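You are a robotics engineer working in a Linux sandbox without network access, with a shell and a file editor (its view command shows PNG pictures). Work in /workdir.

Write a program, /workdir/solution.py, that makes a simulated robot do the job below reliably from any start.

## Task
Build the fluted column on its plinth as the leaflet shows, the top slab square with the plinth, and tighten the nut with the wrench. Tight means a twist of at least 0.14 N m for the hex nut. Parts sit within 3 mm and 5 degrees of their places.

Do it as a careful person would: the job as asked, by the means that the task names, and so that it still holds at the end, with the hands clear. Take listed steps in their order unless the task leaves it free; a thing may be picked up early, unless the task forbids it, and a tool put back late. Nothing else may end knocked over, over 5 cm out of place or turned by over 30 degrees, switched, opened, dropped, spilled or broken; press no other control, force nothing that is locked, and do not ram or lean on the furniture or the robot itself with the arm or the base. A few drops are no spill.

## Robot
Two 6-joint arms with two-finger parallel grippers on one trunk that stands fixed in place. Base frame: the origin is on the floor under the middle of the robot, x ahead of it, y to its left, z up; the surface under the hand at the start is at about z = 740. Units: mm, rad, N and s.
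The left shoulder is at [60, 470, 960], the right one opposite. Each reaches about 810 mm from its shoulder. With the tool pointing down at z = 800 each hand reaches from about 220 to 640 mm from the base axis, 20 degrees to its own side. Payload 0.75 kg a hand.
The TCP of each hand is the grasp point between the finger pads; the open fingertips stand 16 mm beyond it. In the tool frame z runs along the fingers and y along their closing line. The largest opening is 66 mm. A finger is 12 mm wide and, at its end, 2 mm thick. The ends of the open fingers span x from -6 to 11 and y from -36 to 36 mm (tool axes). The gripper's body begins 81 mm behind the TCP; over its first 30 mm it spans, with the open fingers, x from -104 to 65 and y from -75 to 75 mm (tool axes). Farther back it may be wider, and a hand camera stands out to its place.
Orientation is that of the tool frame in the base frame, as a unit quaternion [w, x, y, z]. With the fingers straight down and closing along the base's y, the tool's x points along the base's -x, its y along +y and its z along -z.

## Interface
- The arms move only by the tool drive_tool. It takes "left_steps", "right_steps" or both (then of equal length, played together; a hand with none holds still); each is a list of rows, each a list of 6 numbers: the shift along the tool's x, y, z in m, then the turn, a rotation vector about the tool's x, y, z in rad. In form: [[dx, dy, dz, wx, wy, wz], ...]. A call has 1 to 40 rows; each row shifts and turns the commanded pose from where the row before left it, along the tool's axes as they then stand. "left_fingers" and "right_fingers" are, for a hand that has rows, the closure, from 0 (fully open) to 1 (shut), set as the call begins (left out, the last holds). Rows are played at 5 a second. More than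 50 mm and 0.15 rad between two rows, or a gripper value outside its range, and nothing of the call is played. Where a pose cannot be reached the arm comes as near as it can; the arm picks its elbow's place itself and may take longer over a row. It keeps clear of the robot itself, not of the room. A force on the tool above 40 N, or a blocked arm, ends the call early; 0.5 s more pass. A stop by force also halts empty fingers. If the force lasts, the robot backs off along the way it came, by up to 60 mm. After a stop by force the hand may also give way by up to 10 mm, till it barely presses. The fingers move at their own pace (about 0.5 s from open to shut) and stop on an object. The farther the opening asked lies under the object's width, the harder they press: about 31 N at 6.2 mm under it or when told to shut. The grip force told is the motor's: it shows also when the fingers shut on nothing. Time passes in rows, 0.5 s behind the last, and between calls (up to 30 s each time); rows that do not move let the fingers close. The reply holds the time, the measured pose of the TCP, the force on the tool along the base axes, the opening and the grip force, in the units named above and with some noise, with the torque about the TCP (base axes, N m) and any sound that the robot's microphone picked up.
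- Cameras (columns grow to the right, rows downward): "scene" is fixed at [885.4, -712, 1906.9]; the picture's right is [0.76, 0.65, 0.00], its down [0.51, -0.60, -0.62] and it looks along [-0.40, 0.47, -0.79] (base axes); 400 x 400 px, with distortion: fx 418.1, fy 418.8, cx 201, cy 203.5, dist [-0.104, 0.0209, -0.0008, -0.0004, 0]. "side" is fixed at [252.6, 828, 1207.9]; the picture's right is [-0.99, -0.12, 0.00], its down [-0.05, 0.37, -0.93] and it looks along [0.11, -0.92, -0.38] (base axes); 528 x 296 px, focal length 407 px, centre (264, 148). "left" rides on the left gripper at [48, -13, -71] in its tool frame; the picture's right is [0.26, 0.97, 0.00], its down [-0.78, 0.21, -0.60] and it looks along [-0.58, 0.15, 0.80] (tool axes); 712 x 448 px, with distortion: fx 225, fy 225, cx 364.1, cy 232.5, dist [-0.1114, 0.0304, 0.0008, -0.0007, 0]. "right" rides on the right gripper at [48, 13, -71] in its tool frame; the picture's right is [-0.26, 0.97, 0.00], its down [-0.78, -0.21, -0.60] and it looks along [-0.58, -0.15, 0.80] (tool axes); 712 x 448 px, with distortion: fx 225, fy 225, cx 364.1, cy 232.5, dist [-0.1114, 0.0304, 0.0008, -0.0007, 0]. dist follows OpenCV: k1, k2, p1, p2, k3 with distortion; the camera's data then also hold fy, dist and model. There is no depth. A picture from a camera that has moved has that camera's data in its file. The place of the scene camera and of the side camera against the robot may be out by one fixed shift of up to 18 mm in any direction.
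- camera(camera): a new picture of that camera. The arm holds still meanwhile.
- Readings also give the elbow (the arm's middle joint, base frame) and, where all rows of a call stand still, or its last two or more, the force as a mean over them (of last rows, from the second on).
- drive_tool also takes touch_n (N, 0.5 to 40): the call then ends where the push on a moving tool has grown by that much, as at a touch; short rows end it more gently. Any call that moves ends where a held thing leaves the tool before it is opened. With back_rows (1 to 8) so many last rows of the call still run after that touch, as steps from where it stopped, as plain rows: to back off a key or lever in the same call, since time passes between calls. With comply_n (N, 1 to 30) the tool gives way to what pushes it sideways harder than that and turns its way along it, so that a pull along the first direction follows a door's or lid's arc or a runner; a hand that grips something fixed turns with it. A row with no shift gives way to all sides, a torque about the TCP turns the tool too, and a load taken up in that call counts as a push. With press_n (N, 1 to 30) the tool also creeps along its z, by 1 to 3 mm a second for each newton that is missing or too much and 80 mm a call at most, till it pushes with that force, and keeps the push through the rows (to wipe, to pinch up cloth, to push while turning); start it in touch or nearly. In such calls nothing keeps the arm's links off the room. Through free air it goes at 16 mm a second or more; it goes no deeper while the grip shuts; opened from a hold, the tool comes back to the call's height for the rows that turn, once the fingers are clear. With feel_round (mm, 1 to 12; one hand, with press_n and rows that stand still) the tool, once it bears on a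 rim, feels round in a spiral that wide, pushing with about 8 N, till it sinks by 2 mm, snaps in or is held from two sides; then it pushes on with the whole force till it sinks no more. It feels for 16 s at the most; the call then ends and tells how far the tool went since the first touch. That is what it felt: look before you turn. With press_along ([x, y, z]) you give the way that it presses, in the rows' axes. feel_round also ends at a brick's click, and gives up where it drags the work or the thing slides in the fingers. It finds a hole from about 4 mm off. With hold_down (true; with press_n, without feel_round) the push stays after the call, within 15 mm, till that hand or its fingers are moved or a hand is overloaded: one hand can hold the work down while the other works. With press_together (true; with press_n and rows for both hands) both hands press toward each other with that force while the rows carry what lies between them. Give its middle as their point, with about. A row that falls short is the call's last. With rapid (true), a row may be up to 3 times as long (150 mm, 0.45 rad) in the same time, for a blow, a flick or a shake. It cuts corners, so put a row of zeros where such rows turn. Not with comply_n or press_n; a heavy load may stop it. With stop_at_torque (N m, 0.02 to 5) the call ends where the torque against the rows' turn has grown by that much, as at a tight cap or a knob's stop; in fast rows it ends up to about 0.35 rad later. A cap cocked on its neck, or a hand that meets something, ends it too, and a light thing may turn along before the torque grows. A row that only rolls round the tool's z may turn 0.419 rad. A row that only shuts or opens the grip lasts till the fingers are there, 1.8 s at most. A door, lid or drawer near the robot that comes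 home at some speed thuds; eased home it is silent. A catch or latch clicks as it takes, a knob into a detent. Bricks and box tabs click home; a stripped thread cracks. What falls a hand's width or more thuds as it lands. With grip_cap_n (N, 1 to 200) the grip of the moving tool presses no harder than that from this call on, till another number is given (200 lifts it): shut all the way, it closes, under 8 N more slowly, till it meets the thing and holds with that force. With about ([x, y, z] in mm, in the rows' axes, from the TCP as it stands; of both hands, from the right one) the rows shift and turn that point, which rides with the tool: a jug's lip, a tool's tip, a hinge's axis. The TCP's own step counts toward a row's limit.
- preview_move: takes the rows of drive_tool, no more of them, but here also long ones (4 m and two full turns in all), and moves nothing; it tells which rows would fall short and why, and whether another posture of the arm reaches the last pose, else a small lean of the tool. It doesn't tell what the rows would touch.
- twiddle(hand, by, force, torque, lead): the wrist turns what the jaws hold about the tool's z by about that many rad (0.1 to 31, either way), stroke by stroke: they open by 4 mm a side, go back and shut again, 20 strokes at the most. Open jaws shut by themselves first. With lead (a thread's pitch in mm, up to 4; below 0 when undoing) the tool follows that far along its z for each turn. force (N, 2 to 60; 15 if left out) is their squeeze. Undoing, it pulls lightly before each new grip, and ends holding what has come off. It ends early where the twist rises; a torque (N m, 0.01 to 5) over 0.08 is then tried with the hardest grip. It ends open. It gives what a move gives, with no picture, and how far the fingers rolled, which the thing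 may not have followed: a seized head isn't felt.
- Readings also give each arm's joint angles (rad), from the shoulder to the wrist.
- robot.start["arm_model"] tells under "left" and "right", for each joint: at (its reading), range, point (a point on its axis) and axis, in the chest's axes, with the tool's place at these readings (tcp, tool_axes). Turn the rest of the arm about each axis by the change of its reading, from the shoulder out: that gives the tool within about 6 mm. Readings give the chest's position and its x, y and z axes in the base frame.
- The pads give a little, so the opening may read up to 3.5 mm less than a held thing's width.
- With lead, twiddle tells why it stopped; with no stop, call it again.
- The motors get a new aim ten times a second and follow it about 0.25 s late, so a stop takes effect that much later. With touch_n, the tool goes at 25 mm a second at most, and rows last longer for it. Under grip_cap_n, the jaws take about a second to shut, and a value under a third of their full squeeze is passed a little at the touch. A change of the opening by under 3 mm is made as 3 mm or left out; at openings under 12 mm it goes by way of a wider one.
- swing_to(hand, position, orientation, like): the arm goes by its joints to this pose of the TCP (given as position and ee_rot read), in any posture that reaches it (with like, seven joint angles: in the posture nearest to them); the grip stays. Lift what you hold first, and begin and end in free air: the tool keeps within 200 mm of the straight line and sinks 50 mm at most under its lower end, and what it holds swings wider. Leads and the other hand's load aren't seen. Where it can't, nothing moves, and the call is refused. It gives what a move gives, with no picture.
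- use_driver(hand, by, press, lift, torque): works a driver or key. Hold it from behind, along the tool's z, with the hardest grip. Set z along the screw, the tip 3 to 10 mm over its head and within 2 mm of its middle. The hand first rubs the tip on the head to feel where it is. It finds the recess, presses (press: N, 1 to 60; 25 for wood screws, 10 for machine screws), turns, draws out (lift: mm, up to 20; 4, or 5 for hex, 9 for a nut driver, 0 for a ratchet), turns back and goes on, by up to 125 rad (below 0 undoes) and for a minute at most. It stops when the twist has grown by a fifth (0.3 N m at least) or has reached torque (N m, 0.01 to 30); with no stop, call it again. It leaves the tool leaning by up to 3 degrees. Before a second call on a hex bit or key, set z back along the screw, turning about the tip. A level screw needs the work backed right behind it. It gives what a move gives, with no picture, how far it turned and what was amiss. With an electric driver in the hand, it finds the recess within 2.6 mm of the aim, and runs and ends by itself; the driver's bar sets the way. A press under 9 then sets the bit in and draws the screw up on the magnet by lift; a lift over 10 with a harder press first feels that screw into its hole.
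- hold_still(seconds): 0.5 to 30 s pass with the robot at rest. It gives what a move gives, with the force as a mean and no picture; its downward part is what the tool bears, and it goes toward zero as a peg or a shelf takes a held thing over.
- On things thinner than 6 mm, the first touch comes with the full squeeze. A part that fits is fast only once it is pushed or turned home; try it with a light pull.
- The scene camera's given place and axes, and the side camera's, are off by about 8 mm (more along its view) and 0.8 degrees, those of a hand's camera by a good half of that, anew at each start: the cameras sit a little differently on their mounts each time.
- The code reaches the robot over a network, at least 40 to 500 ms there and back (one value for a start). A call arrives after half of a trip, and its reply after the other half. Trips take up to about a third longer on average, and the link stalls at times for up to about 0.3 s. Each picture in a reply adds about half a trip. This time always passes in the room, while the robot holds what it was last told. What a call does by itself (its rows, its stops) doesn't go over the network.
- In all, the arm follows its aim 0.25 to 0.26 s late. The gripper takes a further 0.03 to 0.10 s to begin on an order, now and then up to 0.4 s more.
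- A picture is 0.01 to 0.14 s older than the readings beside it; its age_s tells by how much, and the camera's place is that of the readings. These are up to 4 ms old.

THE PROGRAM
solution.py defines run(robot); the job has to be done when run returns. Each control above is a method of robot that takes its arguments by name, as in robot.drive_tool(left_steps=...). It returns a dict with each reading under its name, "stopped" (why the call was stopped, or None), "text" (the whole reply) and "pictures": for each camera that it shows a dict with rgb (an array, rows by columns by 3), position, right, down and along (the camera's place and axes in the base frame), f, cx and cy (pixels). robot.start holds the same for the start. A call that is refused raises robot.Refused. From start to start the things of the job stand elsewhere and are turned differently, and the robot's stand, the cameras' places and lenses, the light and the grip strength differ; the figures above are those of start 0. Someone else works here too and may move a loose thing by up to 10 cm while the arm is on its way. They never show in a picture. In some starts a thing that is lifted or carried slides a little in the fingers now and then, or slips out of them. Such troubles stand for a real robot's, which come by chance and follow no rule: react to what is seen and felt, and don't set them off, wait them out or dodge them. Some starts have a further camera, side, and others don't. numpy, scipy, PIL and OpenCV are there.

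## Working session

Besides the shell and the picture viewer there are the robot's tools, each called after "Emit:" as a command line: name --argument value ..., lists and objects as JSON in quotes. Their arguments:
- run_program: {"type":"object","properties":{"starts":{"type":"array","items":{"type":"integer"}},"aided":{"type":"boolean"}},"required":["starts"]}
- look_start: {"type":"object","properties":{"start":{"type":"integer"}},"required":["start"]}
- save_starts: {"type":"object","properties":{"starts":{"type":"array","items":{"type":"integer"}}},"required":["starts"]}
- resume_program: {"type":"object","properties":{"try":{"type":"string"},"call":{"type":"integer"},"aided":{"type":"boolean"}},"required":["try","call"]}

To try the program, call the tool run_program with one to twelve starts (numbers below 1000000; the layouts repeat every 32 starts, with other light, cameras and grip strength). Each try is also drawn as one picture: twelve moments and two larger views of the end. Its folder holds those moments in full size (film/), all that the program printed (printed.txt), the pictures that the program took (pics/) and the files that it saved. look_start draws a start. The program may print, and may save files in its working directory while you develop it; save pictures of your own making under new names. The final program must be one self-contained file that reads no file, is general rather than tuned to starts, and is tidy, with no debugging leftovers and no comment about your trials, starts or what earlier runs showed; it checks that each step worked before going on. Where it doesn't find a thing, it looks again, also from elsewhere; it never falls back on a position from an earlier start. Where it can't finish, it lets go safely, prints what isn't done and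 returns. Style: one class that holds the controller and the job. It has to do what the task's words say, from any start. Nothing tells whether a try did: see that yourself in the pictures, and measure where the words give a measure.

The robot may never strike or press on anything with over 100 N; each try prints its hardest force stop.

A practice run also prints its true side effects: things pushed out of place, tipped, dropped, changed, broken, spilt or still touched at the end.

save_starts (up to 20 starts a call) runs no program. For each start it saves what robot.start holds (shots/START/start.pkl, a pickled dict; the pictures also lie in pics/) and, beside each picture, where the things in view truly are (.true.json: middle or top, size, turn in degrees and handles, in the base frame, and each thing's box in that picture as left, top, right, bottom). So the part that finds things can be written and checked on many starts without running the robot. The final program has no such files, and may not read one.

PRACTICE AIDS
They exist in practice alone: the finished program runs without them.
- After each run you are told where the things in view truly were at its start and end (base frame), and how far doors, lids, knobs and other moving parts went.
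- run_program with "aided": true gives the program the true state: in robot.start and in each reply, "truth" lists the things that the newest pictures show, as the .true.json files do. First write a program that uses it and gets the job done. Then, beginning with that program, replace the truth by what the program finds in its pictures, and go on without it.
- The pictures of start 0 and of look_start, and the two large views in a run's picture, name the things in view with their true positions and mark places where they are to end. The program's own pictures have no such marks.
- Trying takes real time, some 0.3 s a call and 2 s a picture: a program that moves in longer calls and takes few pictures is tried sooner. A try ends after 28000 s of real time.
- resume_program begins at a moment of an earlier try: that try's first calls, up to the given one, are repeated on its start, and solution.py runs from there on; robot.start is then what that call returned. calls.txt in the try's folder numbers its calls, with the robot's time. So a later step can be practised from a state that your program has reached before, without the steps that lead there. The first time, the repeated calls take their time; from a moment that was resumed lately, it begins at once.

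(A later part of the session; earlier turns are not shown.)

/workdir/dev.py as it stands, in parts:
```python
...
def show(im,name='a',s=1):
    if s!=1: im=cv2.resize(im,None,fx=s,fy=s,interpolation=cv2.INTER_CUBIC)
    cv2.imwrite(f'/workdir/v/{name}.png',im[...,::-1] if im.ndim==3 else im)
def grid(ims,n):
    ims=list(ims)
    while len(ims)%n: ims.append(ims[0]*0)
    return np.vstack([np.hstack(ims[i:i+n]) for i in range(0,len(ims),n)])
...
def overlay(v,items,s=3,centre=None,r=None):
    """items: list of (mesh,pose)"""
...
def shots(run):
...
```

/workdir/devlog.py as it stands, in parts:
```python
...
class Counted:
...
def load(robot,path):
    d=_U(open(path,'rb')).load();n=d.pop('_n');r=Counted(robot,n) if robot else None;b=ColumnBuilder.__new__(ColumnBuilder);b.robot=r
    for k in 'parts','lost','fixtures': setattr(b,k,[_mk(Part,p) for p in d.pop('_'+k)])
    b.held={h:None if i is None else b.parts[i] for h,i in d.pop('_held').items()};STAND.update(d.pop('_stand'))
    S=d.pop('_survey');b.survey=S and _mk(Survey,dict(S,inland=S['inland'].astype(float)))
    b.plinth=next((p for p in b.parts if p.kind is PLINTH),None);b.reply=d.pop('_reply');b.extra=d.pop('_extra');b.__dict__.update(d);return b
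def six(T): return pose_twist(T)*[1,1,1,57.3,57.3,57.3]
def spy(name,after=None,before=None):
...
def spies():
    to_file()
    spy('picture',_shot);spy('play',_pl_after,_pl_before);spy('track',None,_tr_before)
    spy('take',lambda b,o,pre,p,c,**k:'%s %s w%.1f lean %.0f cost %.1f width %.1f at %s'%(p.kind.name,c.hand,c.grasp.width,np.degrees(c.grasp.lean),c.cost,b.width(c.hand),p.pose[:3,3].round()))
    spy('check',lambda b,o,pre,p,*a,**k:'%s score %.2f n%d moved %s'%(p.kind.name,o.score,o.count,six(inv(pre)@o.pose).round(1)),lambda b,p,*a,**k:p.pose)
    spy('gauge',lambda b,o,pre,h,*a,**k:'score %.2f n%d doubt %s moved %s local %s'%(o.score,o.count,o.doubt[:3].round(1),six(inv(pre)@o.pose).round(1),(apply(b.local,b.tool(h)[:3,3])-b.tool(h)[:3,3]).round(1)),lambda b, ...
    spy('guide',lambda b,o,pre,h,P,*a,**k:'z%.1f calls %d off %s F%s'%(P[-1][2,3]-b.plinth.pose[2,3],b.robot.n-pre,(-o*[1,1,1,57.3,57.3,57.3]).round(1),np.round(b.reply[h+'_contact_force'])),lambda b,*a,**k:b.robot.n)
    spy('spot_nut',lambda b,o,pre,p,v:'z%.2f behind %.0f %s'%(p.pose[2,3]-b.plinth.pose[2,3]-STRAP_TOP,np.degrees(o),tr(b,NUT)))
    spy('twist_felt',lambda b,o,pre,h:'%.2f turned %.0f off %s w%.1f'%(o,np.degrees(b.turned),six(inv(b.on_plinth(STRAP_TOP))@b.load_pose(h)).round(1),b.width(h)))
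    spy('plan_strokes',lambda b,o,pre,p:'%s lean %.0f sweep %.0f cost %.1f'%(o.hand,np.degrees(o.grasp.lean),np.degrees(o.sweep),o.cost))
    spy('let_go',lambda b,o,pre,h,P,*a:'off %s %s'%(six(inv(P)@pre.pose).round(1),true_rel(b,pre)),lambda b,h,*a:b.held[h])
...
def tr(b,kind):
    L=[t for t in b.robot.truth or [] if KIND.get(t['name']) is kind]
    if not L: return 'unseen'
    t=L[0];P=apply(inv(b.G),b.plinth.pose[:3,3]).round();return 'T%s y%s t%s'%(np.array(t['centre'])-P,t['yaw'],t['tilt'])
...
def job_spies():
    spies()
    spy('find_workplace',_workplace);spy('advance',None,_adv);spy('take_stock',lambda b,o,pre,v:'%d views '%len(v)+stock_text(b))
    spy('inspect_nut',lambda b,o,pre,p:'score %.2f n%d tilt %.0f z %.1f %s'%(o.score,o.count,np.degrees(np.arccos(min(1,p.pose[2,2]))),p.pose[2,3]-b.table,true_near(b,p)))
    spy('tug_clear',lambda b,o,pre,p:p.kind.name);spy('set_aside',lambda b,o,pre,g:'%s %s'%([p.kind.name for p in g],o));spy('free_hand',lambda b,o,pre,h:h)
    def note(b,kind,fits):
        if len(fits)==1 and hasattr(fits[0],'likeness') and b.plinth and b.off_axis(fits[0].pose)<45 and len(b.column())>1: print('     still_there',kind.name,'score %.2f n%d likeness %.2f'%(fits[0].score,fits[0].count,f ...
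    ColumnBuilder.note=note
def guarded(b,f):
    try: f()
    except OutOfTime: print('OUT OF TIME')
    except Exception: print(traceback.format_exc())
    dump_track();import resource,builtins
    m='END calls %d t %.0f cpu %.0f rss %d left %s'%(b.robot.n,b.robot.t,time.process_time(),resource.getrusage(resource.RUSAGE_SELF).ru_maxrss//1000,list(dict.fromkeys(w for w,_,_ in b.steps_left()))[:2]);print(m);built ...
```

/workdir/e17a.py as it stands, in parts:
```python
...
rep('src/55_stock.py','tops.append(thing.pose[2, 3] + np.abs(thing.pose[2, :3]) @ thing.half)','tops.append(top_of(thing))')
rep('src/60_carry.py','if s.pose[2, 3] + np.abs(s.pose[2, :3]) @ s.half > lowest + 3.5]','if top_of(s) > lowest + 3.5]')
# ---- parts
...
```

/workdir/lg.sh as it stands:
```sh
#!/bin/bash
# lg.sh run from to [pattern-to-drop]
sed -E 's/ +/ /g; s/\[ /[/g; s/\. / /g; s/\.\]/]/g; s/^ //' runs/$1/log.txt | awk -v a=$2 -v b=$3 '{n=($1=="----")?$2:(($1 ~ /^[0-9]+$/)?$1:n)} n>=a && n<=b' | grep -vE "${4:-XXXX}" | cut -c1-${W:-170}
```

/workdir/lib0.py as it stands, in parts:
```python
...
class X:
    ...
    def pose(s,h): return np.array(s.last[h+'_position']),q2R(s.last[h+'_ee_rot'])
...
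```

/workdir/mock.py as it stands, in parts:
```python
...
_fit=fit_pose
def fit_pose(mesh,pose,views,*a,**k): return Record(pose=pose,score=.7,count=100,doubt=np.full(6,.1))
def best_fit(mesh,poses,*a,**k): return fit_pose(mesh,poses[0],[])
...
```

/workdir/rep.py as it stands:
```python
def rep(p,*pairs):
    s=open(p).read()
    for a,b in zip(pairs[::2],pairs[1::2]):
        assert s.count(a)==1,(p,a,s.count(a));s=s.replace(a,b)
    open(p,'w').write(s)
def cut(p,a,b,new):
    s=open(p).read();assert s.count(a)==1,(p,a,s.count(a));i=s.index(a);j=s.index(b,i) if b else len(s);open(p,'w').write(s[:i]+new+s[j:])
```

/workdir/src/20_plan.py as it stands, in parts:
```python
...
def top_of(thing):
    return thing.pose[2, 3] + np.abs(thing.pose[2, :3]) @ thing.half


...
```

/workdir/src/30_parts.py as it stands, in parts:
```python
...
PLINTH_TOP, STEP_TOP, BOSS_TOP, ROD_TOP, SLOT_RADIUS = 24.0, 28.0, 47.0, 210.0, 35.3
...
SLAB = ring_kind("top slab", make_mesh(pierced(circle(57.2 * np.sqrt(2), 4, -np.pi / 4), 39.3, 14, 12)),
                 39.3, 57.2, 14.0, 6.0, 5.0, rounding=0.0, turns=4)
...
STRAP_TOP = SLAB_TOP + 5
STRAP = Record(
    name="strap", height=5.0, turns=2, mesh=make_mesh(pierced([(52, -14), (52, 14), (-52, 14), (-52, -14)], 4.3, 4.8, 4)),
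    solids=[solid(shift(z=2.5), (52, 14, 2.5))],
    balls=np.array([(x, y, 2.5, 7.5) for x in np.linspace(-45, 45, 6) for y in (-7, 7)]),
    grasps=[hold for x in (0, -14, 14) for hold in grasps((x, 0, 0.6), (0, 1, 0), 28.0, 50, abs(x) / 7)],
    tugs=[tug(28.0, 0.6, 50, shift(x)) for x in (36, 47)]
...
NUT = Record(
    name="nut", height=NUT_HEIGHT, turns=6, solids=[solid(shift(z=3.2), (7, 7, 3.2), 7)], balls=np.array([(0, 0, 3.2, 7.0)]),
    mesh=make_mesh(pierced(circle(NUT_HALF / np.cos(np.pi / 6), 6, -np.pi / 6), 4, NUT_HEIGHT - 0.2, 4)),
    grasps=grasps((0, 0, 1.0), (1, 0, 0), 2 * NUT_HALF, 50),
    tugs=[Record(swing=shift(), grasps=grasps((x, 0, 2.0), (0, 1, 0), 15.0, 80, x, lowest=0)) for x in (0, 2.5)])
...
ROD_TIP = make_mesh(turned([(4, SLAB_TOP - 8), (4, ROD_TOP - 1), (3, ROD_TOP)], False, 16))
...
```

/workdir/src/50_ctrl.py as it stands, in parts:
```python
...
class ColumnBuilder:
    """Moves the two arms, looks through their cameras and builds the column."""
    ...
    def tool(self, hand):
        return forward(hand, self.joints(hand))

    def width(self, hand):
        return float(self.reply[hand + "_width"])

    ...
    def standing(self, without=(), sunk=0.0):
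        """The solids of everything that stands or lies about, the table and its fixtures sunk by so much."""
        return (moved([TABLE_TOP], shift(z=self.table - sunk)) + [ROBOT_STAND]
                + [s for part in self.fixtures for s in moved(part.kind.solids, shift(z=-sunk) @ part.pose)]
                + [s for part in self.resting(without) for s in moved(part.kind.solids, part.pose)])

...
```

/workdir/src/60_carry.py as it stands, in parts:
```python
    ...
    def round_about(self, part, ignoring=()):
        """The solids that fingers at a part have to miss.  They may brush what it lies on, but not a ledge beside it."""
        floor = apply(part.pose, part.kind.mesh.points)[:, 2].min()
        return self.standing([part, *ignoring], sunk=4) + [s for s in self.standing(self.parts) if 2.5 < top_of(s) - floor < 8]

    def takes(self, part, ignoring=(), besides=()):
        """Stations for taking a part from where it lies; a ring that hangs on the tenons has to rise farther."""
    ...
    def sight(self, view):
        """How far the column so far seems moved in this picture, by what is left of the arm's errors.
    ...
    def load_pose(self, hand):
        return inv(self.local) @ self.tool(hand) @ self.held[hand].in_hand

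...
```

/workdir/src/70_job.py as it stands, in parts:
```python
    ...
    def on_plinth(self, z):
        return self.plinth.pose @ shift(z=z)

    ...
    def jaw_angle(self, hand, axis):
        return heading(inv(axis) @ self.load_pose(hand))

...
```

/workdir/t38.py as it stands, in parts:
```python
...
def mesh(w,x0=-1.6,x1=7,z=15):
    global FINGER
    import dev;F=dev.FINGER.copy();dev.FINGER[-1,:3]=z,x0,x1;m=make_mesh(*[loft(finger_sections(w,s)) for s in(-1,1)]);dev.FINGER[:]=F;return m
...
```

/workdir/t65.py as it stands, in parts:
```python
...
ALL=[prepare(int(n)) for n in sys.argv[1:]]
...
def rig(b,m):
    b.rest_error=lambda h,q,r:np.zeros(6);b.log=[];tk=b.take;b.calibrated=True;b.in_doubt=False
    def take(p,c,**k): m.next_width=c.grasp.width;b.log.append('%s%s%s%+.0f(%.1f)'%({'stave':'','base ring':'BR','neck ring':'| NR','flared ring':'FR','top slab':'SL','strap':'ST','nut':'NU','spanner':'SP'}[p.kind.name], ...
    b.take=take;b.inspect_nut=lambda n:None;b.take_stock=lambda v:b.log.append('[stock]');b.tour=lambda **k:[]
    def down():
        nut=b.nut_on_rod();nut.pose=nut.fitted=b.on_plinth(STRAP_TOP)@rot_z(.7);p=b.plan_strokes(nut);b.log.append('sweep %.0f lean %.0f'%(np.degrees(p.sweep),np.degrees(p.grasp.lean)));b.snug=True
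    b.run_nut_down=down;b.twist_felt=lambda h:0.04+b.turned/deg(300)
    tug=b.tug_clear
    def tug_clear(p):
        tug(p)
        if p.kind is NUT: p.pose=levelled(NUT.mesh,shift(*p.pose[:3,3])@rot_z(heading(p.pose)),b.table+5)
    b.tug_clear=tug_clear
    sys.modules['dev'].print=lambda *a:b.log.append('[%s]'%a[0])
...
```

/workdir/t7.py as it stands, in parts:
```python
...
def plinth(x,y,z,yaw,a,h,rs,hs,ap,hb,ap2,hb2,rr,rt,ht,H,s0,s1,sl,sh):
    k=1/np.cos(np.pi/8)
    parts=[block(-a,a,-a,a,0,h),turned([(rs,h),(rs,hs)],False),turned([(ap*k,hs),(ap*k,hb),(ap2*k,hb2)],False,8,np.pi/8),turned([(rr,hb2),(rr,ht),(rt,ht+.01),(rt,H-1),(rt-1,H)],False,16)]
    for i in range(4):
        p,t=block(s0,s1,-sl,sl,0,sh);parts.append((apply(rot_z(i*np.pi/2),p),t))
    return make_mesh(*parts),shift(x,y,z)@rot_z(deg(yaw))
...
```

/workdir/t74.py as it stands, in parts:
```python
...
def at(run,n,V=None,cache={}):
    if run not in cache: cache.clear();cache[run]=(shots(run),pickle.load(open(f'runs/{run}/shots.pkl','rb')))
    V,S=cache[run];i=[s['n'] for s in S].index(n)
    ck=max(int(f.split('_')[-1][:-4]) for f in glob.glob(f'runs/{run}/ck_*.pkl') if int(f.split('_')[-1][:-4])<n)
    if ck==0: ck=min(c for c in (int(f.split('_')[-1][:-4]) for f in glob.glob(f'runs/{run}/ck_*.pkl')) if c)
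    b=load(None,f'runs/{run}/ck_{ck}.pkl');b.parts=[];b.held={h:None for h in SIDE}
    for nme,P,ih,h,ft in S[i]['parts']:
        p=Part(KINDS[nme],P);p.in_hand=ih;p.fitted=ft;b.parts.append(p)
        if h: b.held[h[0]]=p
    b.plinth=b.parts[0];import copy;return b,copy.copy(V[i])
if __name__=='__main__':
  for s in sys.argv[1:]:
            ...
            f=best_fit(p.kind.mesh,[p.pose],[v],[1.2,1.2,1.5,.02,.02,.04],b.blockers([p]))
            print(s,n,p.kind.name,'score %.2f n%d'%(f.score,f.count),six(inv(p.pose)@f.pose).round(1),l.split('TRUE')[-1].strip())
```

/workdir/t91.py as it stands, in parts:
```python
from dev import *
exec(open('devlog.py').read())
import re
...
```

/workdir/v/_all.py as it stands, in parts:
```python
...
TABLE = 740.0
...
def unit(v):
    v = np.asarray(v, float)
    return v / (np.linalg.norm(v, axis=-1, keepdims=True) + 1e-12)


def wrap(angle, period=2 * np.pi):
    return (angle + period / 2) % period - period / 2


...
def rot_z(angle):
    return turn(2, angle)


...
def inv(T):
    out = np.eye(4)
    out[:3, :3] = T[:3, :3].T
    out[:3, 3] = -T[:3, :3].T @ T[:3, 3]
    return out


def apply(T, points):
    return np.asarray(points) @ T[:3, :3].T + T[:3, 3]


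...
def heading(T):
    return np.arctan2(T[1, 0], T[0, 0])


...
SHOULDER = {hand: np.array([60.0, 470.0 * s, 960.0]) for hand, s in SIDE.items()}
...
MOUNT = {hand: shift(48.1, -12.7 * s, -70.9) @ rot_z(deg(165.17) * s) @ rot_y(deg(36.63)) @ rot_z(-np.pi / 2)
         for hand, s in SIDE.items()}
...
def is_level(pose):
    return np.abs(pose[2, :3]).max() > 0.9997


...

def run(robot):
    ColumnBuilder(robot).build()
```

```bash
cd /workdir && cat > t100.py <<'EOF'
"""rod tip refinement: t100.py run:n,n ..."""
exec(open('t74.py').read().split("if __name__")[0])
ims=[]
for a in sys.argv[1:]:
    run,ns=a.split(':');run='016_start'+run if len(run)<4 else run
    S=pickle.load(open(f'runs/{run}/shots.pkl','rb'));N=np.array([s['n'] for s in S])
    for n in map(int,ns.split(',')):
        n=int(N[N>=n][0]);b,v=at(run,n);log=[]
        def fp(*a,**k):
            o=_f(*a,**k);log.append(o);return o
        _f=sys.modules['dev'].fit_pose;sys.modules['dev'].fit_pose=fp;T=b.sight(v);sys.modules['dev'].fit_pose=_f
        P=b.plinth.pose;tip=apply(P,(0,0,205));pv=b.on_plinth(np.clip(v.eye[2]-TABLE-100,0,ROD_TOP));T0=log[0].pose@inv(pv)
        print(run,n,v.hand,'dist %.0f'%np.linalg.norm(v.eye-tip),['%.2f n%d'%(o.score,o.count) for o in log],'all',(apply(T0,tip)-tip).round(1),'rod',(apply(log[-1].pose,(0,0,205))-apply(T0,tip)).round(1))
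        i0=overlay(v,[],6,centre=tip,r=24);i1=overlay(v,[(ROD_TIP,log[-1].pose)],6,centre=tip,r=24)
        cv2.putText(i0,'%s %d'%(run[-3:],n),(5,20),0,.7,(255,255,0),2);ims.append(np.vstack([i0,i1]))
show(grid(ims,6))
EOF
./lg.sh 016_start135 385 533 "check|inspect" | cut -c1-130; python3 t100.py 135:398,405,412,490,725 143:440,450 132:572,585 149:440,485,626
```

```text
385 632s let_go off [1.1 -0.3 -0.8 -0.8 0.2 -0.5] TRUE [-2 0 186] r2.0 az180 yaw 92.0 tilt 0
---- 385 632s cpu 40 next: ['fit the strap']
395 646s take strap right w28.0 lean -30 cost 2.6 width 27.5 at [319 -286 738]
399 653s gauge score 0.72 n174 doubt [0.1 0.1 0.2] moved [-0.3 0.1 -0.1 -0.5 0.2 -0.1] local [-1.1 0.2 -0.6]
407 662s guide z212.5 calls 8 off [-0.7 0.2 -0 0.2 -0 -0 ] F[8 8 -1]
408 664s guide z204.5 calls 1 off [-1.8 -0 5.9 -0.2 0.9 -0.4] F[4 2 13]
409 664s gauge score 0.72 n173 doubt [0.1 0.1 0.2] moved [0 0 0.1 0 0.1 -0 ] local [-1 0.8 -0.5]
410 666s guide z216.0 calls 1 off [-1.1 -1 -1.1 -0.4 0.1 -0.1] F[-8 -8 -3]
411 666s gauge score 0.70 n174 doubt [0.1 0.1 0.2] moved [-0 0 -0.1 0 0 -0 ] local [-1.3 0.6 -0.6]
422 678s guide z212.5 calls 11 off [-0.8 -0.7 -0.1 0.1 0 0.5] F[10 9 -1]
423 680s guide z204.5 calls 1 off [-1.5 -0.6 5.9 -0.2 1.1 -0.3] F[4 3 13]
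424 680s gauge score 0.72 n172 doubt [0.1 0.1 0.2] moved [0 -0 0 0 0 -0] local [-1 0.7 -0.5]
425 682s guide z216.0 calls 1 off [1 0.3 0.5 -0.1 0.1 -0.3] F[-8 -9 -4]
426 682s gauge score 0.73 n173 doubt [0.1 0.1 0.2] moved [-0.1 -0 -0.2 -0 0 0 ] local [-1.3 0.6 -0.4]
433 690s guide z212.5 calls 7 off [0.4 0.1 -0.9 -0.1 -0.4 -0.9] F[-6 -6 -2]
434 692s guide z204.5 calls 1 off [-1.1 0.4 5.5 -0.1 0.6 -0.6] F[2 1 10]
435 692s gauge score 0.72 n173 doubt [0.1 0.1 0.2] moved [0.1 0 0.1 0.1 -0 -0 ] local [-0.8 0.6 -0.7]
436 693s guide z216.0 calls 1 off [0.4 1.1 0.4 0.4 -0 0.5] F[-9 -8 -4]
437 693s gauge score 0.73 n173 doubt [0.1 0.1 0.2] moved [-0.1 -0 -0.1 -0 -0 0.1] local [-1 0.7 -0.8]
441 698s guide z212.5 calls 4 off [-0.2 0.2 -0.5 0 -0.3 -0.3] F[6 5 -1]
442 700s guide z204.5 calls 1 off [-1.3 0.3 5.8 -0 0.6 -0.2] F[4 2 14]
443 700s gauge score 0.72 n173 doubt [0.1 0.1 0.2] moved [0.1 0 0.2 0 0 -0 ] local [-0.6 0.8 -0.7]
444 702s guide z216.0 calls 1 off [0.2 0.5 -2.2 -0.2 0.1 -0 ] F[-7 -7 -2]
445 702s gauge score 0.74 n173 doubt [0.1 0.1 0.2] moved [-0 -0 -0.1 -0 0 0 ] local [-0.9 0.7 -0.6]
455 713s guide z212.5 calls 10 off [-0 -0.4 1.4 -0.2 -0.1 0.8] F[-1 -2 1]
456 715s guide z204.5 calls 1 off [0.3 0.5 0.8 -0.2 -0.2 0.1] F[2 1 1]
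457 715s gauge score 0.74 n169 doubt [0.1 0.1 0.2] moved [0.1 0 0 -0 -0.1 -0 ] local [-0.9 0.8 -0.4]
459 719s guide z194.8 calls 2 off [-0.3 1 -1.1 -0.1 0 -0.1] F[2 1 6]
462 724s let_go off [0.1 0.6 0.5 -0.2 -0.2 -0.1] TRUE [-1 0 195] r1.0 az180 yaw -88.0 tilt 0
---- 462 724s cpu 43 next: ['fit the nut']
480 754s take nut right w13.0 lean -30 cost 3.9 width 12.0 at [286 -56 755]
484 761s gauge score 0.85 n58 doubt [0.2 0.5 0.3] moved [0.2 0.3 0.3 -0 0.5 0.2] local [-0.3 1.2 -0.4]
489 767s guide z212.5 calls 5 off [-0.5 -0.2 -0.9 -0.2 -0.2 -0.2] F[-2 -0 1]
490 769s guide z205.3 calls 1 off [0.5 0.4 4.9 0.4 -0.3 -0.4] F[-4 -4 7]
491 769s gauge score 0.87 n56 doubt [0.2 0.5 0.3] moved [0 0.1 0.1 0 -0 0.1] local [-0.7 1 -0.3]
492 770s guide z216.0 calls 1 off [1.9 0.3 -1.2 0.2 0 -0.5] F[-9 -7 -3]
493 770s gauge score 0.87 n57 doubt [0.2 0.5 0.3] moved [-0 -0 -0 0 0.1 -0.1] local [-0.7 1.1 -0.5]
499 777s guide z212.5 calls 6 off [-0.1 0 0.7 -0.2 0.2 -0.5] F[8 8 0]
500 779s guide z205.3 calls 1 off [-0.3 0.3 5.3 0.6 -0.2 0.1] F[3 1 9]
501 779s gauge score 0.88 n57 doubt [0.2 0.5 0.3] moved [0.1 0.1 -0 0 -0.1 0.1] local [-0.6 1.1 -0.3]
502 781s guide z216.0 calls 1 off [1.5 -0 2.3 0.1 -0.4 -0 ] F[-10 -9 -3]
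503 781s gauge score 0.86 n57 doubt [0.2 0.5 0.3] moved [-0.1 0 -0 0 0.1 -0.1] local [-0.6 1 -0.5]
512 790s guide z212.5 calls 9 off [0.1 -0.4 0.8 0.1 0.1 -0.2] F[-2 -0 -3]
513 793s guide z205.3 calls 1 off [1.7 0.4 5 0.4 -0.6 0 ] F[6 3 11]
517 799s gauge score 0.71 n127 doubt [0.2 0.2 0.1] moved [0.1 -0.2 0.1 -1.3 -1 0 ] local [-0.7 1.1 -0.2]
518 801s guide z216.0 calls 1 off [0.3 0.1 -0.6 -0.3 -0.2 0.2] F[-11 -10 -2]
519 801s gauge score 0.85 n56 doubt [0.2 0.5 0.3] moved [0 0 0 0 0 -0.2] local [-0.7 1.2 -0.3]
527 810s guide z212.5 calls 8 off [-0.3 -0.1 -0.4 0.1 0.1 0.4] F[-7 -5 -1]
528 812s guide z205.3 calls 1 off [-0.1 -0.7 1.2 0.2 0.1 0 ] F[9 8 -0]
529 812s gauge score 0.83 n57 doubt [0.2 0.5 0.3] moved [-0 -0.1 -0.2 0 -0.3 -0.2] local [-0.4 0.7 -0.4]
533 821s let_go off [0.1 0.9 0.2 0.5 0.1 -0.1] TRUE [-1 -1 208] r1.4 az-135 yaw 151.0 tilt 0
---- 533 821s cpu 49 next: ['run the nut down']
533 821s plan_strokes left lean -40 sweep 120 cost 6.5
016_start135 399 right dist 101 ['0.58 n347', '0.00 n0'] all [-1.1  0.3 -0.6] rod [ 0.  0. -0.]
016_start135 409 right dist 95 ['0.56 n384', '0.00 n0'] all [-1.1  0.9 -0.5] rod [ 0. -0.  0.]
016_start135 424 right dist 96 ['0.54 n388', '0.00 n0'] all [-1.1  0.8 -0.5] rod [0. 0. 0.]
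016_start135 491 right dist 96 ['0.53 n627', '0.66 n30'] all [-0.8  1.  -0.3] rod [ 0.7  0.5 -0. ]
016_start135 729 left dist 169 ['0.63 n339', '0.67 n43'] all [ 0.7 -0.6  0.2] rod [ 0.6 -0.2  0. ]
016_start143 445 left dist 109 ['0.58 n453', '0.00 n0'] all [-0.1 -1.9 -1. ] rod [ 0.  0. -0.]
016_start143 451 left dist 108 ['0.62 n432', '0.00 n0'] all [ 0.  -1.7 -0.5] rod [0. 0. 0.]
016_start132 573 right dist 94 ['0.26 n426'] all [ 0.2 -0.1 -0.7] rod [ -0.4   0.5 137.9]
016_start132 593 right dist 91 ['0.33 n425', '0.00 n0'] all [-0.3  0.9 -1.8] rod [-0.  0.  0.]
016_start149 442 left dist 109 ['0.53 n461', '0.00 n0'] all [-0.6 -1.1 -0.6] rod [-0.  0.  0.]
016_start149 487 left dist 108 ['0.48 n619', '0.55 n31'] all [-0.1 -0.4 -1.1] rod [-0.1  0.8  0. ]
016_start149 626 left dist 170 ['0.54 n283', '0.63 n40'] all [ 0.7 -0.7 -0.2] rod [-0.3  0.3 -0. ]
```

View /workdir/v/a.png

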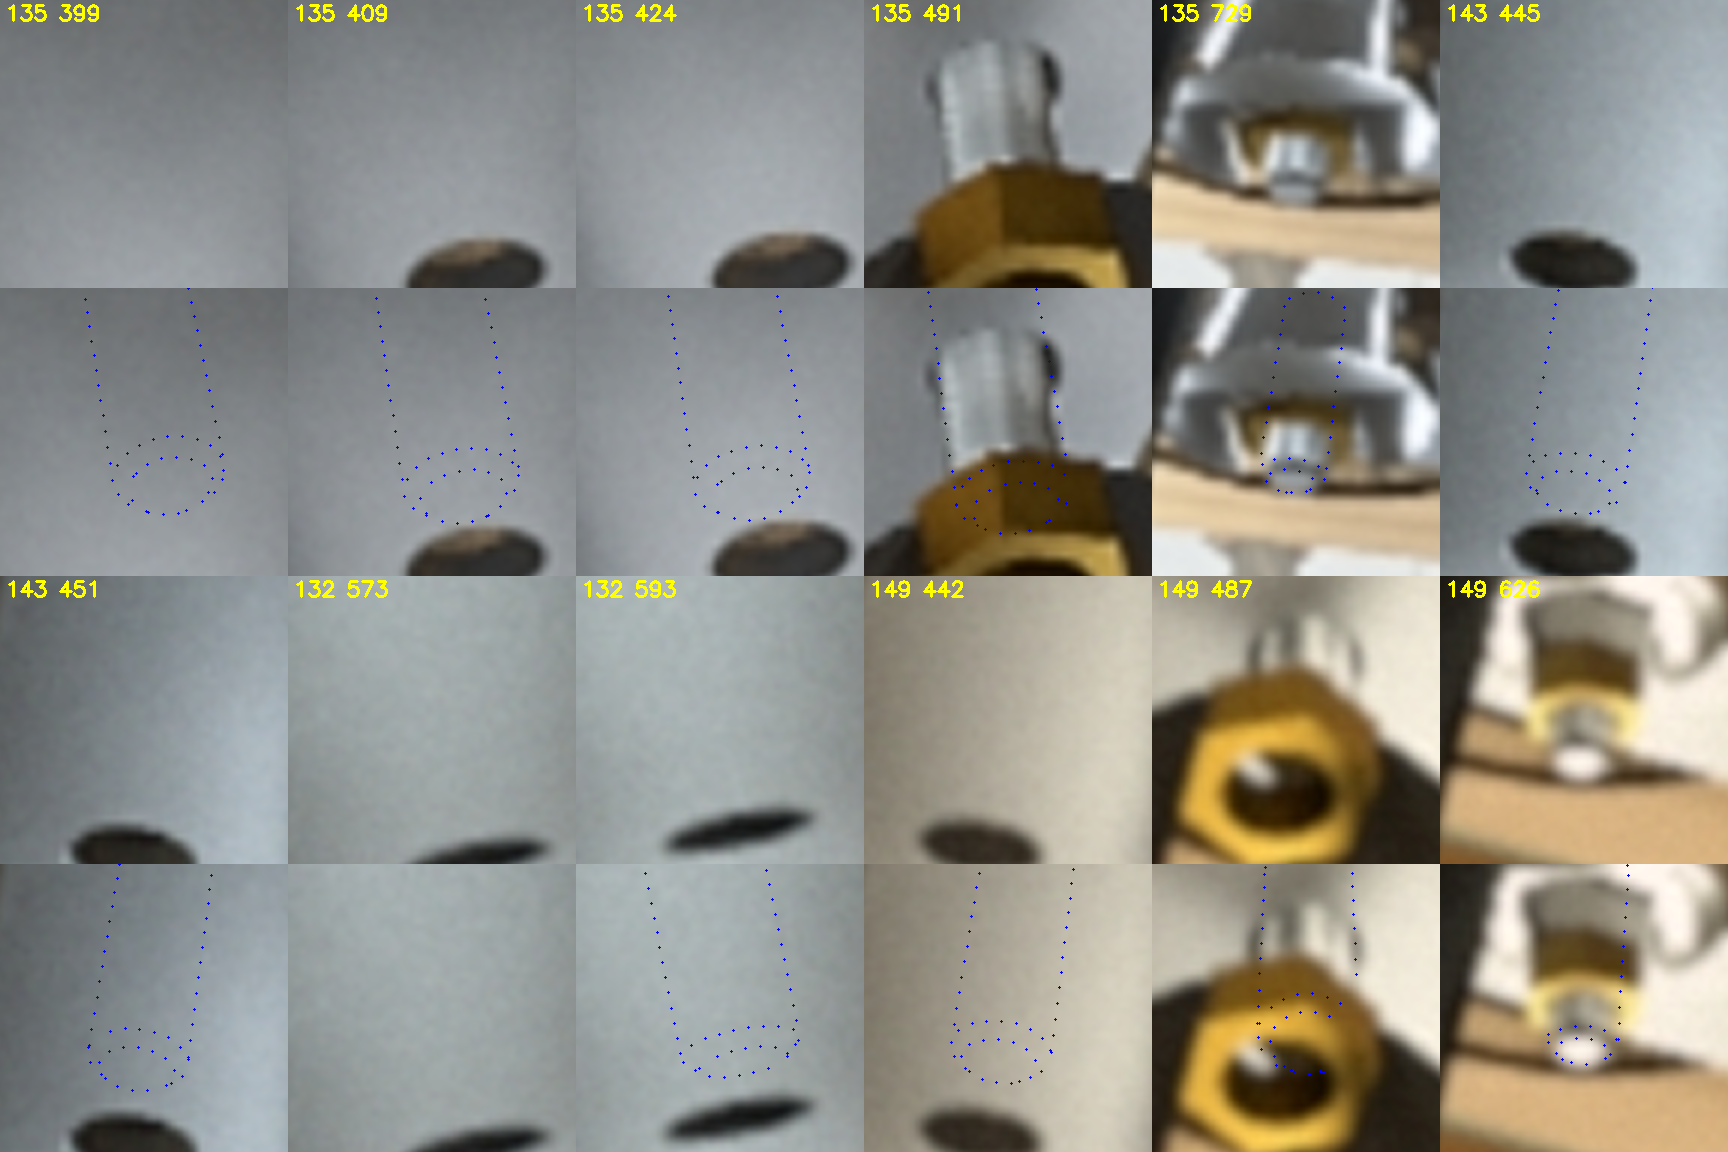

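```bash
cd /workdir && python3 - <<'EOF'
from rep import *
rep('devlog.py',"""    spy('plan_strokes',""","""    def _w(b,o,pre,h,P,e):
        if not b.watcher: return 'NO WATCHER'
        d=(b.tool(b.watcher)@MOUNT[b.watcher])[:3,3]-P[-1][:3,3];own=(b.tool(h)@MOUNT[h])[:3,3]-P[-1][:3,3]
        return 'dist %.0f elev %.0f az-own %.0f'%(np.linalg.norm(d),np.degrees(np.arcsin(unit(d)[2])),np.degrees(wrap(np.arctan2(d[1],d[0])-np.arctan2(own[1],own[0]),2*np.pi)))
    spy('watch',_w)
    def _f(b,o,pre,h,A):
        a=b.jaw_angle(h,A);J=rot_z(-a)@inv(A)@b.load_pose(h);r=np.degrees(wrap(heading(b.load_pose(h))-np.arctan2(*(A[:3,3]-SHOULDER[h])[1::-1]),2*np.pi))
        return '%s jaw %s radial%+.0f yaw %.0f nut %s slab %s'%(o,six(J).round(1)[:5],r,np.degrees(heading(b.load_pose(h))),tr(b,NUT),tr(b,SLAB))
    spy('on_flats',_f);spy('recount',lambda b,o,pre,p:'turned %.0f tight %s strap %s'%(np.degrees(b.turned),b.tight,tr(b,STRAP)))
    spy('plan_strokes',""")
rep('devlog.py',"'%.2f turned %.0f off %s w%.1f'%(o,np.degrees(b.turned),six(inv(b.on_plinth(STRAP_TOP))@b.load_pose(h)).round(1),b.width(h))","'%.2f turned %.0f w%.1f'%(o,np.degrees(b.turned),b.width(h))")
open('x17.py','w').write('''def run(robot):
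    r=Counted(robot);r.cap=2200;b=ColumnBuilder(r);b.G=np.eye(4);job_spies();print(os.getcwd())
    guarded(b,b.build)
''')
rep('t65.py',"    tug=b.tug_clear\n","""    wt=b.watch
    def watch(h,P,e):
        wt(h,P,e)
        if not b.watcher: b.log.append('NOWATCH');return
        d=(b.tool(b.watcher)@MOUNT[b.watcher])[:3,3]-P[-1][:3,3];own=(b.tool(h)@MOUNT[h])[:3,3]-P[-1][:3,3]
        b.log.append('<%.0f,%.0f,%.0f>'%(np.linalg.norm(d),np.degrees(np.arcsin(unit(d)[2])),abs(np.degrees(wrap(np.arctan2(d[1],d[0])-np.arctan2(own[1],own[0]),2*np.pi)))))
    b.watch=watch;ps=b.pull_spanner
    def pull(h,A,stop):
        r=lambda:np.degrees(wrap(heading(b.load_pose(h))-np.arctan2(*(A[:3,3]-SHOULDER[h])[1::-1]),2*np.pi));r0=r();ps(h,A,stop);b.log.append('(%+.0f>%+.0f:%.0f)'%(r0,r(),np.degrees(b.turned)))
    b.pull_spanner=pull
    tug=b.tug_clear
""")
EOF
(timeout 500 python3 t65.py 0 1 2 3 5 6 7 8 > v/m1.txt 2>&1 &) ; timeout 500 python3 t65.py 9 10 12 13 14 15 16 17 > v/m2.txt 2>&1; sleep 20; cat v/m1.txt v/m2.txt | sed -E 's/^([0-9]+ \[[^]]*\]).*\| NR/\1 NR/' | cut -c1-330
```

```text
Traceback (most recent call last):
  File "/workdir/t65.py", line 51, in <module>
    rig(b,m);t0=time.process_time();sys.modules['dev'].MOST_SETBACKS=1;b.build()
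                                                                       ~~~~~~~^^
  File "/workdir/v/_all.py", line 2364, in build
    self.advance()
    ~~~~~~~~~~~~^^
  File "/workdir/v/_all.py", line 2352, in advance
    step()
    ~~~~^^
  File "/workdir/v/_all.py", line 2027, in fit_base_ring
    carry = self.bring(part, [([seat @ shift(z=z) for z in heights], 0) for seat in self.seats(BASE_RING)])
  File "/workdir/v/_all.py", line 1978, in bring
    self.convey(carry.hand, carry.way)
    ~~~~~~~~~~~^^^^^^^^^^^^^^^^^^^^^^^
  File "/workdir/v/_all.py", line 1876, in convey
    self.gauge(hand)
    ~~~~~~~~~~^^^^^^
  File "/workdir/v/_all.py", line 1824, in gauge
    fit = firm if firm.score > 0.45 and firm.support > 0.93 * fit.support else fit
                                        ^^^^^^^^^^^^
AttributeError: 'types.SimpleNamespace' object has no attribute 'support'
Traceback (most recent call last):
  File "/workdir/t65.py", line 51, in <module>
    rig(b,m);t0=time.process_time();sys.modules['dev'].MOST_SETBACKS=1;b.build()
                                                                       ~~~~~~~^^
  File "/workdir/v/_all.py", line 2364, in build
    self.advance()
    ~~~~~~~~~~~~^^
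  File "/workdir/v/_all.py", line 2352, in advance
    step()
    ~~~~^^
  File "/workdir/v/_all.py", line 2027, in fit_base_ring
    carry = self.bring(part, [([seat @ shift(z=z) for z in heights], 0) for seat in self.seats(BASE_RING)])
  File "/workdir/v/_all.py", line 1978, in bring
    self.convey(carry.hand, carry.way)
    ~~~~~~~~~~~^^^^^^^^^^^^^^^^^^^^^^^
  File "/workdir/v/_all.py", line 1876, in convey
    self.gauge(hand)
    ~~~~~~~~~~^^^^^^
  File "/workdir/v/_all.py", line 1824, in gauge
    fit = firm if firm.score > 0.45 and firm.support > 0.93 * fit.support else fit
                                        ^^^^^^^^^^^^
AttributeError: 'types.SimpleNamespace' object has no attribute 'support'
```

```bash
cd /workdir && sed -i 's/score=.7,count=100,/score=.7,count=100,support=50,/' mock.py && cat > mk.sh <<'EOF'
#!/bin/bash
# mk.sh "starts A" "starts B" : two dry runs side by side, from the neck ring on unless ALL=1
timeout 560 python3 t65.py $1 > v/m1.txt 2>&1 &
sleep 3; timeout 560 python3 t65.py $2 > v/m2.txt 2>&1; wait
if [ -n "$ALL" ]; then cat v/m1.txt v/m2.txt | cut -c1-${W:-420}; else cat v/m1.txt v/m2.txt | sed -E 's/^([0-9]+ \[[^]]*\]).*\| NR/\1 NR/; s/\[The column is built and its nut is tight.\]/OK/' | cut -c1-${W:-330}; fi
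EOF
chmod +x mk.sh; ./mk.sh "0 1 2 3 5 6 7 8" "9 10 12 13 14 15 16 17"
```

```text
0 [414.  -7.] NRr-20(3.4) <189,36,138> FRr-20(2.8) <214,37,130> SLr-30(2.8) <164,31,172> STl-50(3.0) <159,31,152> NUr-20(6.5) <167,35,158> sweep 120 lean -40 SPl-10(4.2) <140,30,129> (+5>-40:43) (+23>-25:88) OK calls 416 t 680 cpu 22
1 [465. 240.] NRl-40(5.6) <203,35,135> FRl-30(3.5) <213,46,143> SL*r-20(6.7) SLl-30(2.9) <207,37,116> STl-30(2.4) <188,29,132> NUl+0(3.1) <212,21,96> sweep 180 lean 0 SPl+20(2.8) <208,36,82> (-19>-109:88) OK calls 408 t 692 cpu 21
2 [415. -10.] NRr-20(3.4) <184,36,128> FRr-20(2.8) <201,41,136> SLr-40(2.8) <187,43,102> STr+20(3.3) <173,24,52> NUr-20(5.3) <175,33,177> sweep 120 lean -40 SPl-10(4.6) <163,39,91> (+5>-25:28) (+38>-25:88) OK calls 426 t 707 cpu 21
3 [415.  90.] NRr-40(4.4) <168,49,151> FRr-40(4.1) <204,44,107> SLr-40(3.3) <180,47,133> STl-10(6.7) <184,24,142> NUl-20(3.3) <189,29,51> sweep 180 lean 0 SPl+0(3.6) <148,42,139> (-1>-73:69) (-11>-29:85) OK calls 403 t 674 cpu 17
5 [415. -60.] NRr+20(3.2) <177,27,6> FRr-20(2.7) <196,38,160> SLr-20(2.6) <195,35,148> STr+20(2.6) <182,27,77> NUr-20(3.8) <173,33,133> sweep 180 lean 0 SPr+0(4.4) <146,52,176> (+22>-50:70) (+13>-5:85) OK calls 390 t 657 cpu 19
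6 [515. -10.] NRr-30(3.9) <202,37,116> ST*r-20(6.2) FRr-30(3.5) <210,39,137> SLr-40(3.4) <193,36,88> STr-50(3.6) <168,32,143> NUr-40(5.8) <167,35,139> sweep 60 lean -40 SPl-30(5.0) <150,43,64> (-2>-32:27) (+31>-32:87) OK calls 447 t 741 cpu 21
7 [415. -10.] NRr-20(3.4) <189,38,134> FRr-20(2.8) <214,37,130> SLr-30(2.7) <184,48,156> STr+20(3.1) <173,22,60> NUr-30(3.9) <172,25,167> sweep 120 lean -40 SPl-10(4.6) <140,30,114> (+5>-25:28) (+38>-25:88) OK calls 399 t 666 cpu 16
8 [465.  40.] NRr-40(4.0) <186,39,121> FRr-40(3.5) <184,50,126> SLr-40(3.3) <164,31,173> STl-30(3.2) <175,35,153> NUl-20(5.8) <189,29,81> sweep 120 lean -40 SPl-10(4.3) <176,38,84> (-2>-32:28) (+31>-32:88) OK calls 408 t 656 cpu 20
9 [465.  40.] NRr-40(4.0) <163,28,116> ST*r-20(6.8) FRr-40(3.5) <171,36,144> SLr-40(3.3) <180,47,133> STr+40(3.7) <146,39,159> NUl-30(4.3) <189,29,52> sweep 120 lean -40 SPl-10(4.3) <176,38,85> (-2>-32:28) (+31>-32:88) OK calls 412 t 677 cpu 20
10 [465.  40.] NRr-30(4.1) <189,36,139> FRr-40(3.6) <184,50,126> SLr-40(3.3) <164,31,173> STr-50(3.6) <159,31,136> NUl-30(4.0) <189,29,52> sweep 120 lean -40 SPl-10(4.3) <176,38,85> (-2>-32:28) (+31>-32:88) OK calls 417 t 698 cpu 20
12 [415.  90.] NRr-40(4.5) <184,48,130> FRl-30(3.5) <186,32,150> SLr-40(3.5) <180,33,141> STr-50(3.5) <158,31,136> NUl-20(2.9) <183,31,60> sweep 180 lean 0 SPl+0(3.6) <176,38,99> (-1>-73:69) (-11>-29:85) OK calls 395 t 652 cpu 21
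13 [465.  40.] NRr-40(4.1) <186,39,121> FRr-40(3.5) <184,50,126> SLr-40(3.4) <164,31,173> [Looking again, because there is no way to carry the strap.] [stock] [Looking again, because there is no way to carry the strap.] [Not done: fit the strap, fit the nut, run the nut down, tighten the nut.] calls 289 t 485 cpu 23
14 [465.  40.] NRr-40(3.9) <168,42,123> FRr-40(3.6) <171,36,144> SLr-40(3.6) <180,47,133> STr-50(5.5) <167,37,130> NUl-30(4.1) <183,31,61> sweep 120 lean -40 SPl-10(4.3) <171,44,80> (-2>-32:28) (+31>-32:88) OK calls 395 t 648 cpu 16
15 [465. -10.] NRr-30(3.7) <168,49,149> FRr-30(3.2) <184,50,124> SLr-40(3.3) <183,25,87> STl-30(5.3) <184,24,143> NUr-30(12.3) NUl-30(6.0) <171,20,76> sweep 60 lean -30 SPl-20(4.6) <167,44,70> (+1>-29:28) (+34>-29:88) OK calls 433 t 701 cpu 20
16 [465.  40.] NRr-40(4.0) <180,39,131> FRr-40(3.7) <184,50,126> SLr-40(3.3) <164,31,173> STr-50(3.5) <158,31,136> NUl-30(3.8) <189,29,52> sweep 120 lean -40 SPl-10(4.3) <176,38,85> (-2>-32:28) (+31>-32:88) OK calls 395 t 641 cpu 18
17 [465.  90.] NRr-40(4.7) <190,43,105> FRr-40(4.6) <204,44,107> SLr-50(4.0) <165,42,148> STl-30(10.5) <177,34,148> NUl-20(4.3) <183,27,59> sweep 120 lean -30 SPl+0(4.1) <164,44,104> (-5>-50:43) (+12>-36:88) OK calls 406 t 675 cpu 18
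```

```bash
cd /workdir && python3 - <<'EOF'
from rep import *
rep('src/60_carry.py','''        floor = apply(part.pose, part.kind.mesh.points)[:, 2].min()
        return self.standing([part, *ignoring], sunk=4) + [s for s in self.standing(self.parts) if 2.5 < top_of(s) - floor < 8]
''','''        floor = apply(part.pose, part.kind.mesh.points)[:, 2].min()
        ledges = [s for s in self.standing(self.parts) if is_level(part.pose) and 2.5 < top_of(s) - floor < 8]
        return self.standing([part, *ignoring], sunk=4) + ledges
''')
EOF
ALL=1 W=520 ./mk.sh "13 4 11 18 19 20 21 22" "23 24 25 26 27 28 29 30 31"
```

```text
13 [465.  40.] BRr-30(5.0) lA+20(2.6) lA-20(2.7) lA-20(3.1) lA-20(3.6) rA-60(4.2) lA-50(4.6) lB-30(8.3) *lB-40(11.5) rA-30(3.6) | NRr-40(4.1) <186,39,121> FRr-40(3.5) <184,50,126> SLr-40(3.4) <164,31,173> [Looking again, because there is no way to carry the strap.] [stock] [Looking again, because there is no way to carry the strap.] [Not done: fit the strap, fit the nut, run the nut down, tighten the nut.] calls 289 t 485 cpu 22
4 [558. -64.] BRr-30(5.0) rA-30(2.9) rA-40(3.3) lA-50(3.8) lA-50(4.3) rA-50(5.7) lA-60(6.4) lA+60(9.0) *lK-50(21.7) rA-70(10.2) | NRr-30(4.1) <199,26,88> FRr-30(3.6) <210,38,126> SLr-40(4.2) <190,42,80> STr-50(3.8) <164,27,128> NUr-30(6.5) <167,35,128> sweep 60 lean -40 SP*r-20(8.6) SPr-30(4.7) <163,41,157> (+32>-22:52) (+41>+5:85) SPr-20(2.9) [The column is built and its nut is tight.] calls 442 t 753 cpu 18
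11 [465.  40.] *rM-20(8.5) BRr-30(5.0) lA-30(2.5) lA+20(2.6) lA-30(2.7) lA-30(2.6) lA-40(4.2) rA-30(3.2) *lM+20(12.1) rA-30(4.4) *lM-10(11.9) *lM-30(10.7) lA-40(4.2) | NRr-40(4.1) <180,39,134> FRr-40(3.5) <187,47,117> SLr-40(3.4) <166,37,157> STr-50(18.9) STr-50(3.7) <160,37,136> NUl-20(6.7) <181,29,76> sweep 120 lean -40 SPl-10(4.3) <173,39,76> (-2>-32:28) (+31>-32:88) [The column is built and its nut is tight.] calls 482 t 816 cpu 30
18 [465.  40.] BRr-30(5.1) lA-20(2.6) lA-20(3.1) lA-30(3.2) lA-40(3.5) lA-40(4.6) lA+40(4.6) lA-10(6.4) *lA-70(11.2) rA-30(3.6) | NRr-40(4.0) <168,49,151> FRr-40(3.6) <184,50,126> SLr-40(3.6) <180,47,133> STr-50(3.5) <158,31,136> NUl-30(3.8) <189,29,52> sweep 120 lean -40 SPl-10(4.3) <165,42,63> (-2>-32:28) (+31>-32:88) [The column is built and its nut is tight.] calls 409 t 669 cpu 15
19 [515. -10.] BRr-30(5.0) lA-40(2.8) lA-50(3.5) lA+30(3.9) rM-30(4.8) lA-30(4.9) lB-40(8.1) lA+60(9.0) *lM+20(12.1) rA-30(3.7) | NRr-30(3.9) <205,38,123> FRr-30(3.7) <210,38,126> SLr-40(3.3) <190,42,81> STl-50(7.1) <171,32,111> NUr-30(13.3) NUr-40(5.3) <172,24,138> sweep 60 lean -40 SPl-30(5.0) <164,43,79> (-2>-32:27) (+31>-32:87) [The column is built and its nut is tight.] calls 429 t 705 cpu 20
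20 [ 465. -110.] BRr-30(4.7) rA-30(2.8) rA+0(3.0) rA-40(3.1) lA-50(4.0) lA-50(4.2) rA-40(4.5) lA-50(4.8) lB-40(8.3) | NRr-20(3.2) <193,28,70> FRr-10(2.6) <206,27,118> SLr-20(2.7) <183,25,87> STr-40(9.2) STr+10(2.9) <190,27,62> NUr-20(3.0) <175,33,168> sweep 180 lean 0 SPr+10(4.1) <200,30,178> (+30>-60:87) [The column is built and its nut is tight.] calls 392 t 669 cpu 20
21 [415.  90.] BRr-30(5.3) lA+10(2.4) lA-20(2.3) lA-20(2.5) lA+0(2.6) lA-10(2.9) rA-40(3.9) rA-30(4.2) lA-40(4.3) | NRr-40(4.5) <163,28,116> FRr-40(3.9) <184,50,126> SLr-40(3.5) <180,47,133> STl-30(2.8) <185,36,177> NUl-20(3.1) <183,31,60> sweep 180 lean 0 SPl+10(3.5) <181,33,120> (-2>-91:87) [The column is built and its nut is tight.] calls 380 t 621 cpu 16
22 [515.  40.] BRl-30(7.2) *lA-20(4.8) ST*l-30(8.0) lA-30(2.6) lA-30(2.6) lA-40(2.7) lA-30(3.0) rA-40(3.4) lA-50(4.9) lA-60(6.5) lB-50(14.8) | NRr-40(4.4) <183,43,117> FRr-40(4.1) <193,40,127> SLr-50(4.6) <166,37,157> STl-30(4.3) <183,31,137> NUl-30(9.3) <174,20,79> sweep 60 lean -50 SPl-20(4.7) <164,43,79> (-5>-35:28) (+27>-35:88) [The column is built and its nut is tight.] calls 427 t 690 cpu 18
23 [465.  40.] BRr-30(5.0) lA-30(2.5) lA-30(2.5) lA+20(2.6) lA+20(2.6) lA-40(4.1) lA-50(4.7) lA-20(6.4) *lB-40(12.2) rA-30(4.0) | NRr-40(4.0) <179,42,118> FRr-40(3.8) <184,50,126> SLr-40(3.7) <164,31,173> STl-30(3.9) <179,30,160> NUl-20(6.6) <177,19,72> sweep 120 lean -40 SPl-10(5.1) <176,38,85> (-2>-32:28) (+31>-32:88) [The column is built and its nut is tight.] calls 408 t 670 cpu 15
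24 [465. 240.] BRl-30(4.6) lA-20(2.2) lA-10(2.3) lA-10(2.3) lA+0(2.4) lA+20(2.5) lA-10(2.5) lA-10(2.6) lA-40(4.4) | NRl-40(4.7) <190,37,131> FRl-30(3.1) <192,33,135> SL*r-20(7.1) SLl-30(2.9) <209,28,125> STl+0(3.0) <198,20,65> NUl-20(2.8) <200,23,19> sweep 180 lean 0 SPl+20(2.8) <211,31,112> (-19>-109:88) [The column is built and its nut is tight.] calls 392 t 658 cpu 15
25 [465.  40.] BRr-30(5.0) lA-30(2.5) lA+20(2.6) lA-20(2.8) lA+20(3.0) rA-40(3.1) lA-40(4.2) lA-40(4.5) lA-20(6.3) | NRr-40(4.0) <163,28,116> FRr-40(3.5) <171,36,144> SLr-50(3.8) <182,35,83> STl-40(4.2) <175,35,154> NUl-30(3.9) <189,29,52> sweep 120 lean -40 SPl-10(4.3) <176,38,85> (-2>-32:28) (+31>-32:88) [The column is built and its nut is tight.] calls 396 t 661 cpu 16
26 [465.  90.] BRl-30(5.3) lA-30(2.3) lA-20(2.5) lA+0(2.7) lA-40(2.8) lA-10(2.8) lA-10(2.8) lA-30(3.5) *lA-20(10.3) rA-40(4.3) | NRr-40(4.7) <190,43,105> FRr-40(4.3) <204,44,107> SLr-50(4.0) <159,48,139> STr-50(7.4) <159,31,136> NUl-20(3.9) <183,27,59> sweep 120 lean -30 SPl+0(4.1) <164,44,104> (-5>-50:43) (+12>-36:88) [The column is built and its nut is tight.] calls 407 t 664 cpu 17
27 [465. -60.] BRr-30(4.8) rA-30(2.6) lA-40(2.9) lA-50(3.1) lA-40(3.6) rA-50(4.4) lA-30(4.7) lA-60(5.7) lB-40(7.6) | NRr-20(3.3) <189,38,134> FRr-20(2.7) <214,37,130> SLr-30(3.0) <164,31,172> STl-40(60.4) STl-40(5.8) <177,34,147> NUr-20(4.5) <175,33,168> sweep 60 lean -30 SPr+0(4.7) <158,45,172> (+26>-28:52) (+35>-1:85) [The column is built and its nut is tight.] calls 409 t 691 cpu 18
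28 [465.  40.] BRr-30(5.1) lA+20(2.6) lA-20(2.7) lA-20(2.9) lA+20(2.9) lA-40(4.4) lA-40(4.5) rA-40(4.9) *lA-40(9.4) rA-30(3.6) | NRr-40(4.1) <168,49,151> FRr-40(3.6) <184,50,126> SLr-40(3.5) <180,47,133> STl-40(4.2) <175,35,154> NUl-30(3.9) <189,29,52> sweep 120 lean -40 SPl-10(4.3) <164,44,90> (-2>-32:28) (+31>-32:88) [The column is built and its nut is tight.] calls 413 t 672 cpu 16
29 [515.  40.] BRr+30(8.0) rA-70(5.1) lA-30(2.7) lA-30(3.4) lA-30(3.7) lA-60(5.3) lA-50(4.7) rA-50(5.8) *lA-50(11.2) rA-40(4.3) | NRr-40(4.4) <190,43,105> FRr-40(4.2) <204,44,107> SLr-50(4.6) <190,42,82> STr-50(6.1) <162,38,157> NUr-40(7.6) <167,35,144> sweep 60 lean -50 SPl-20(4.7) <151,50,78> (-5>-35:27) (+27>-35:87) [The column is built and its nut is tight.] calls 412 t 679 cpu 16
30 [465.  40.] *rA-20(4.6) BRr-30(5.0) lA-30(2.6) lA-20(2.7) lA+20(2.7) lA-40(3.3) rA-40(4.0) lA-50(4.7) lA+40(5.4) *lA-40(9.0) rA-30(3.6) | NRr-40(3.9) <168,48,134> FRr-40(3.6) <177,50,143> SLr-40(3.6) <171,38,147> STl-30(4.7) <181,35,154> NUl-20(5.7) <181,29,76> sweep 120 lean -40 SPl-10(4.3) <173,39,76> (-2>-32:28) (+31>-32:88) [The column is built and its nut is tight.] calls 429 t 696 cpu 19
31 [465.  40.] BRr-30(5.0) ST*r+20(4.8) lA-30(2.5) lA-20(2.7) lA-20(2.7) lA+10(3.3) lA-40(4.6) lA-50(4.7) *lM+20(12.1) rA-30(4.4) *lM+20(12.0) rA-30(4.0) | NRr-40(4.0) <185,48,119> FRr-40(3.7) <186,46,103> SLr-40(3.4) <166,37,157> STr+40(3.7) <160,39,164> NUl-20(7.8) <171,20,75> sweep 120 lean -40 SPl-10(4.4) <160,55,77> (-2>-32:28) (+31>-32:88) [The column is built and its nut is tight.] calls 450 t 764 cpu 19
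```

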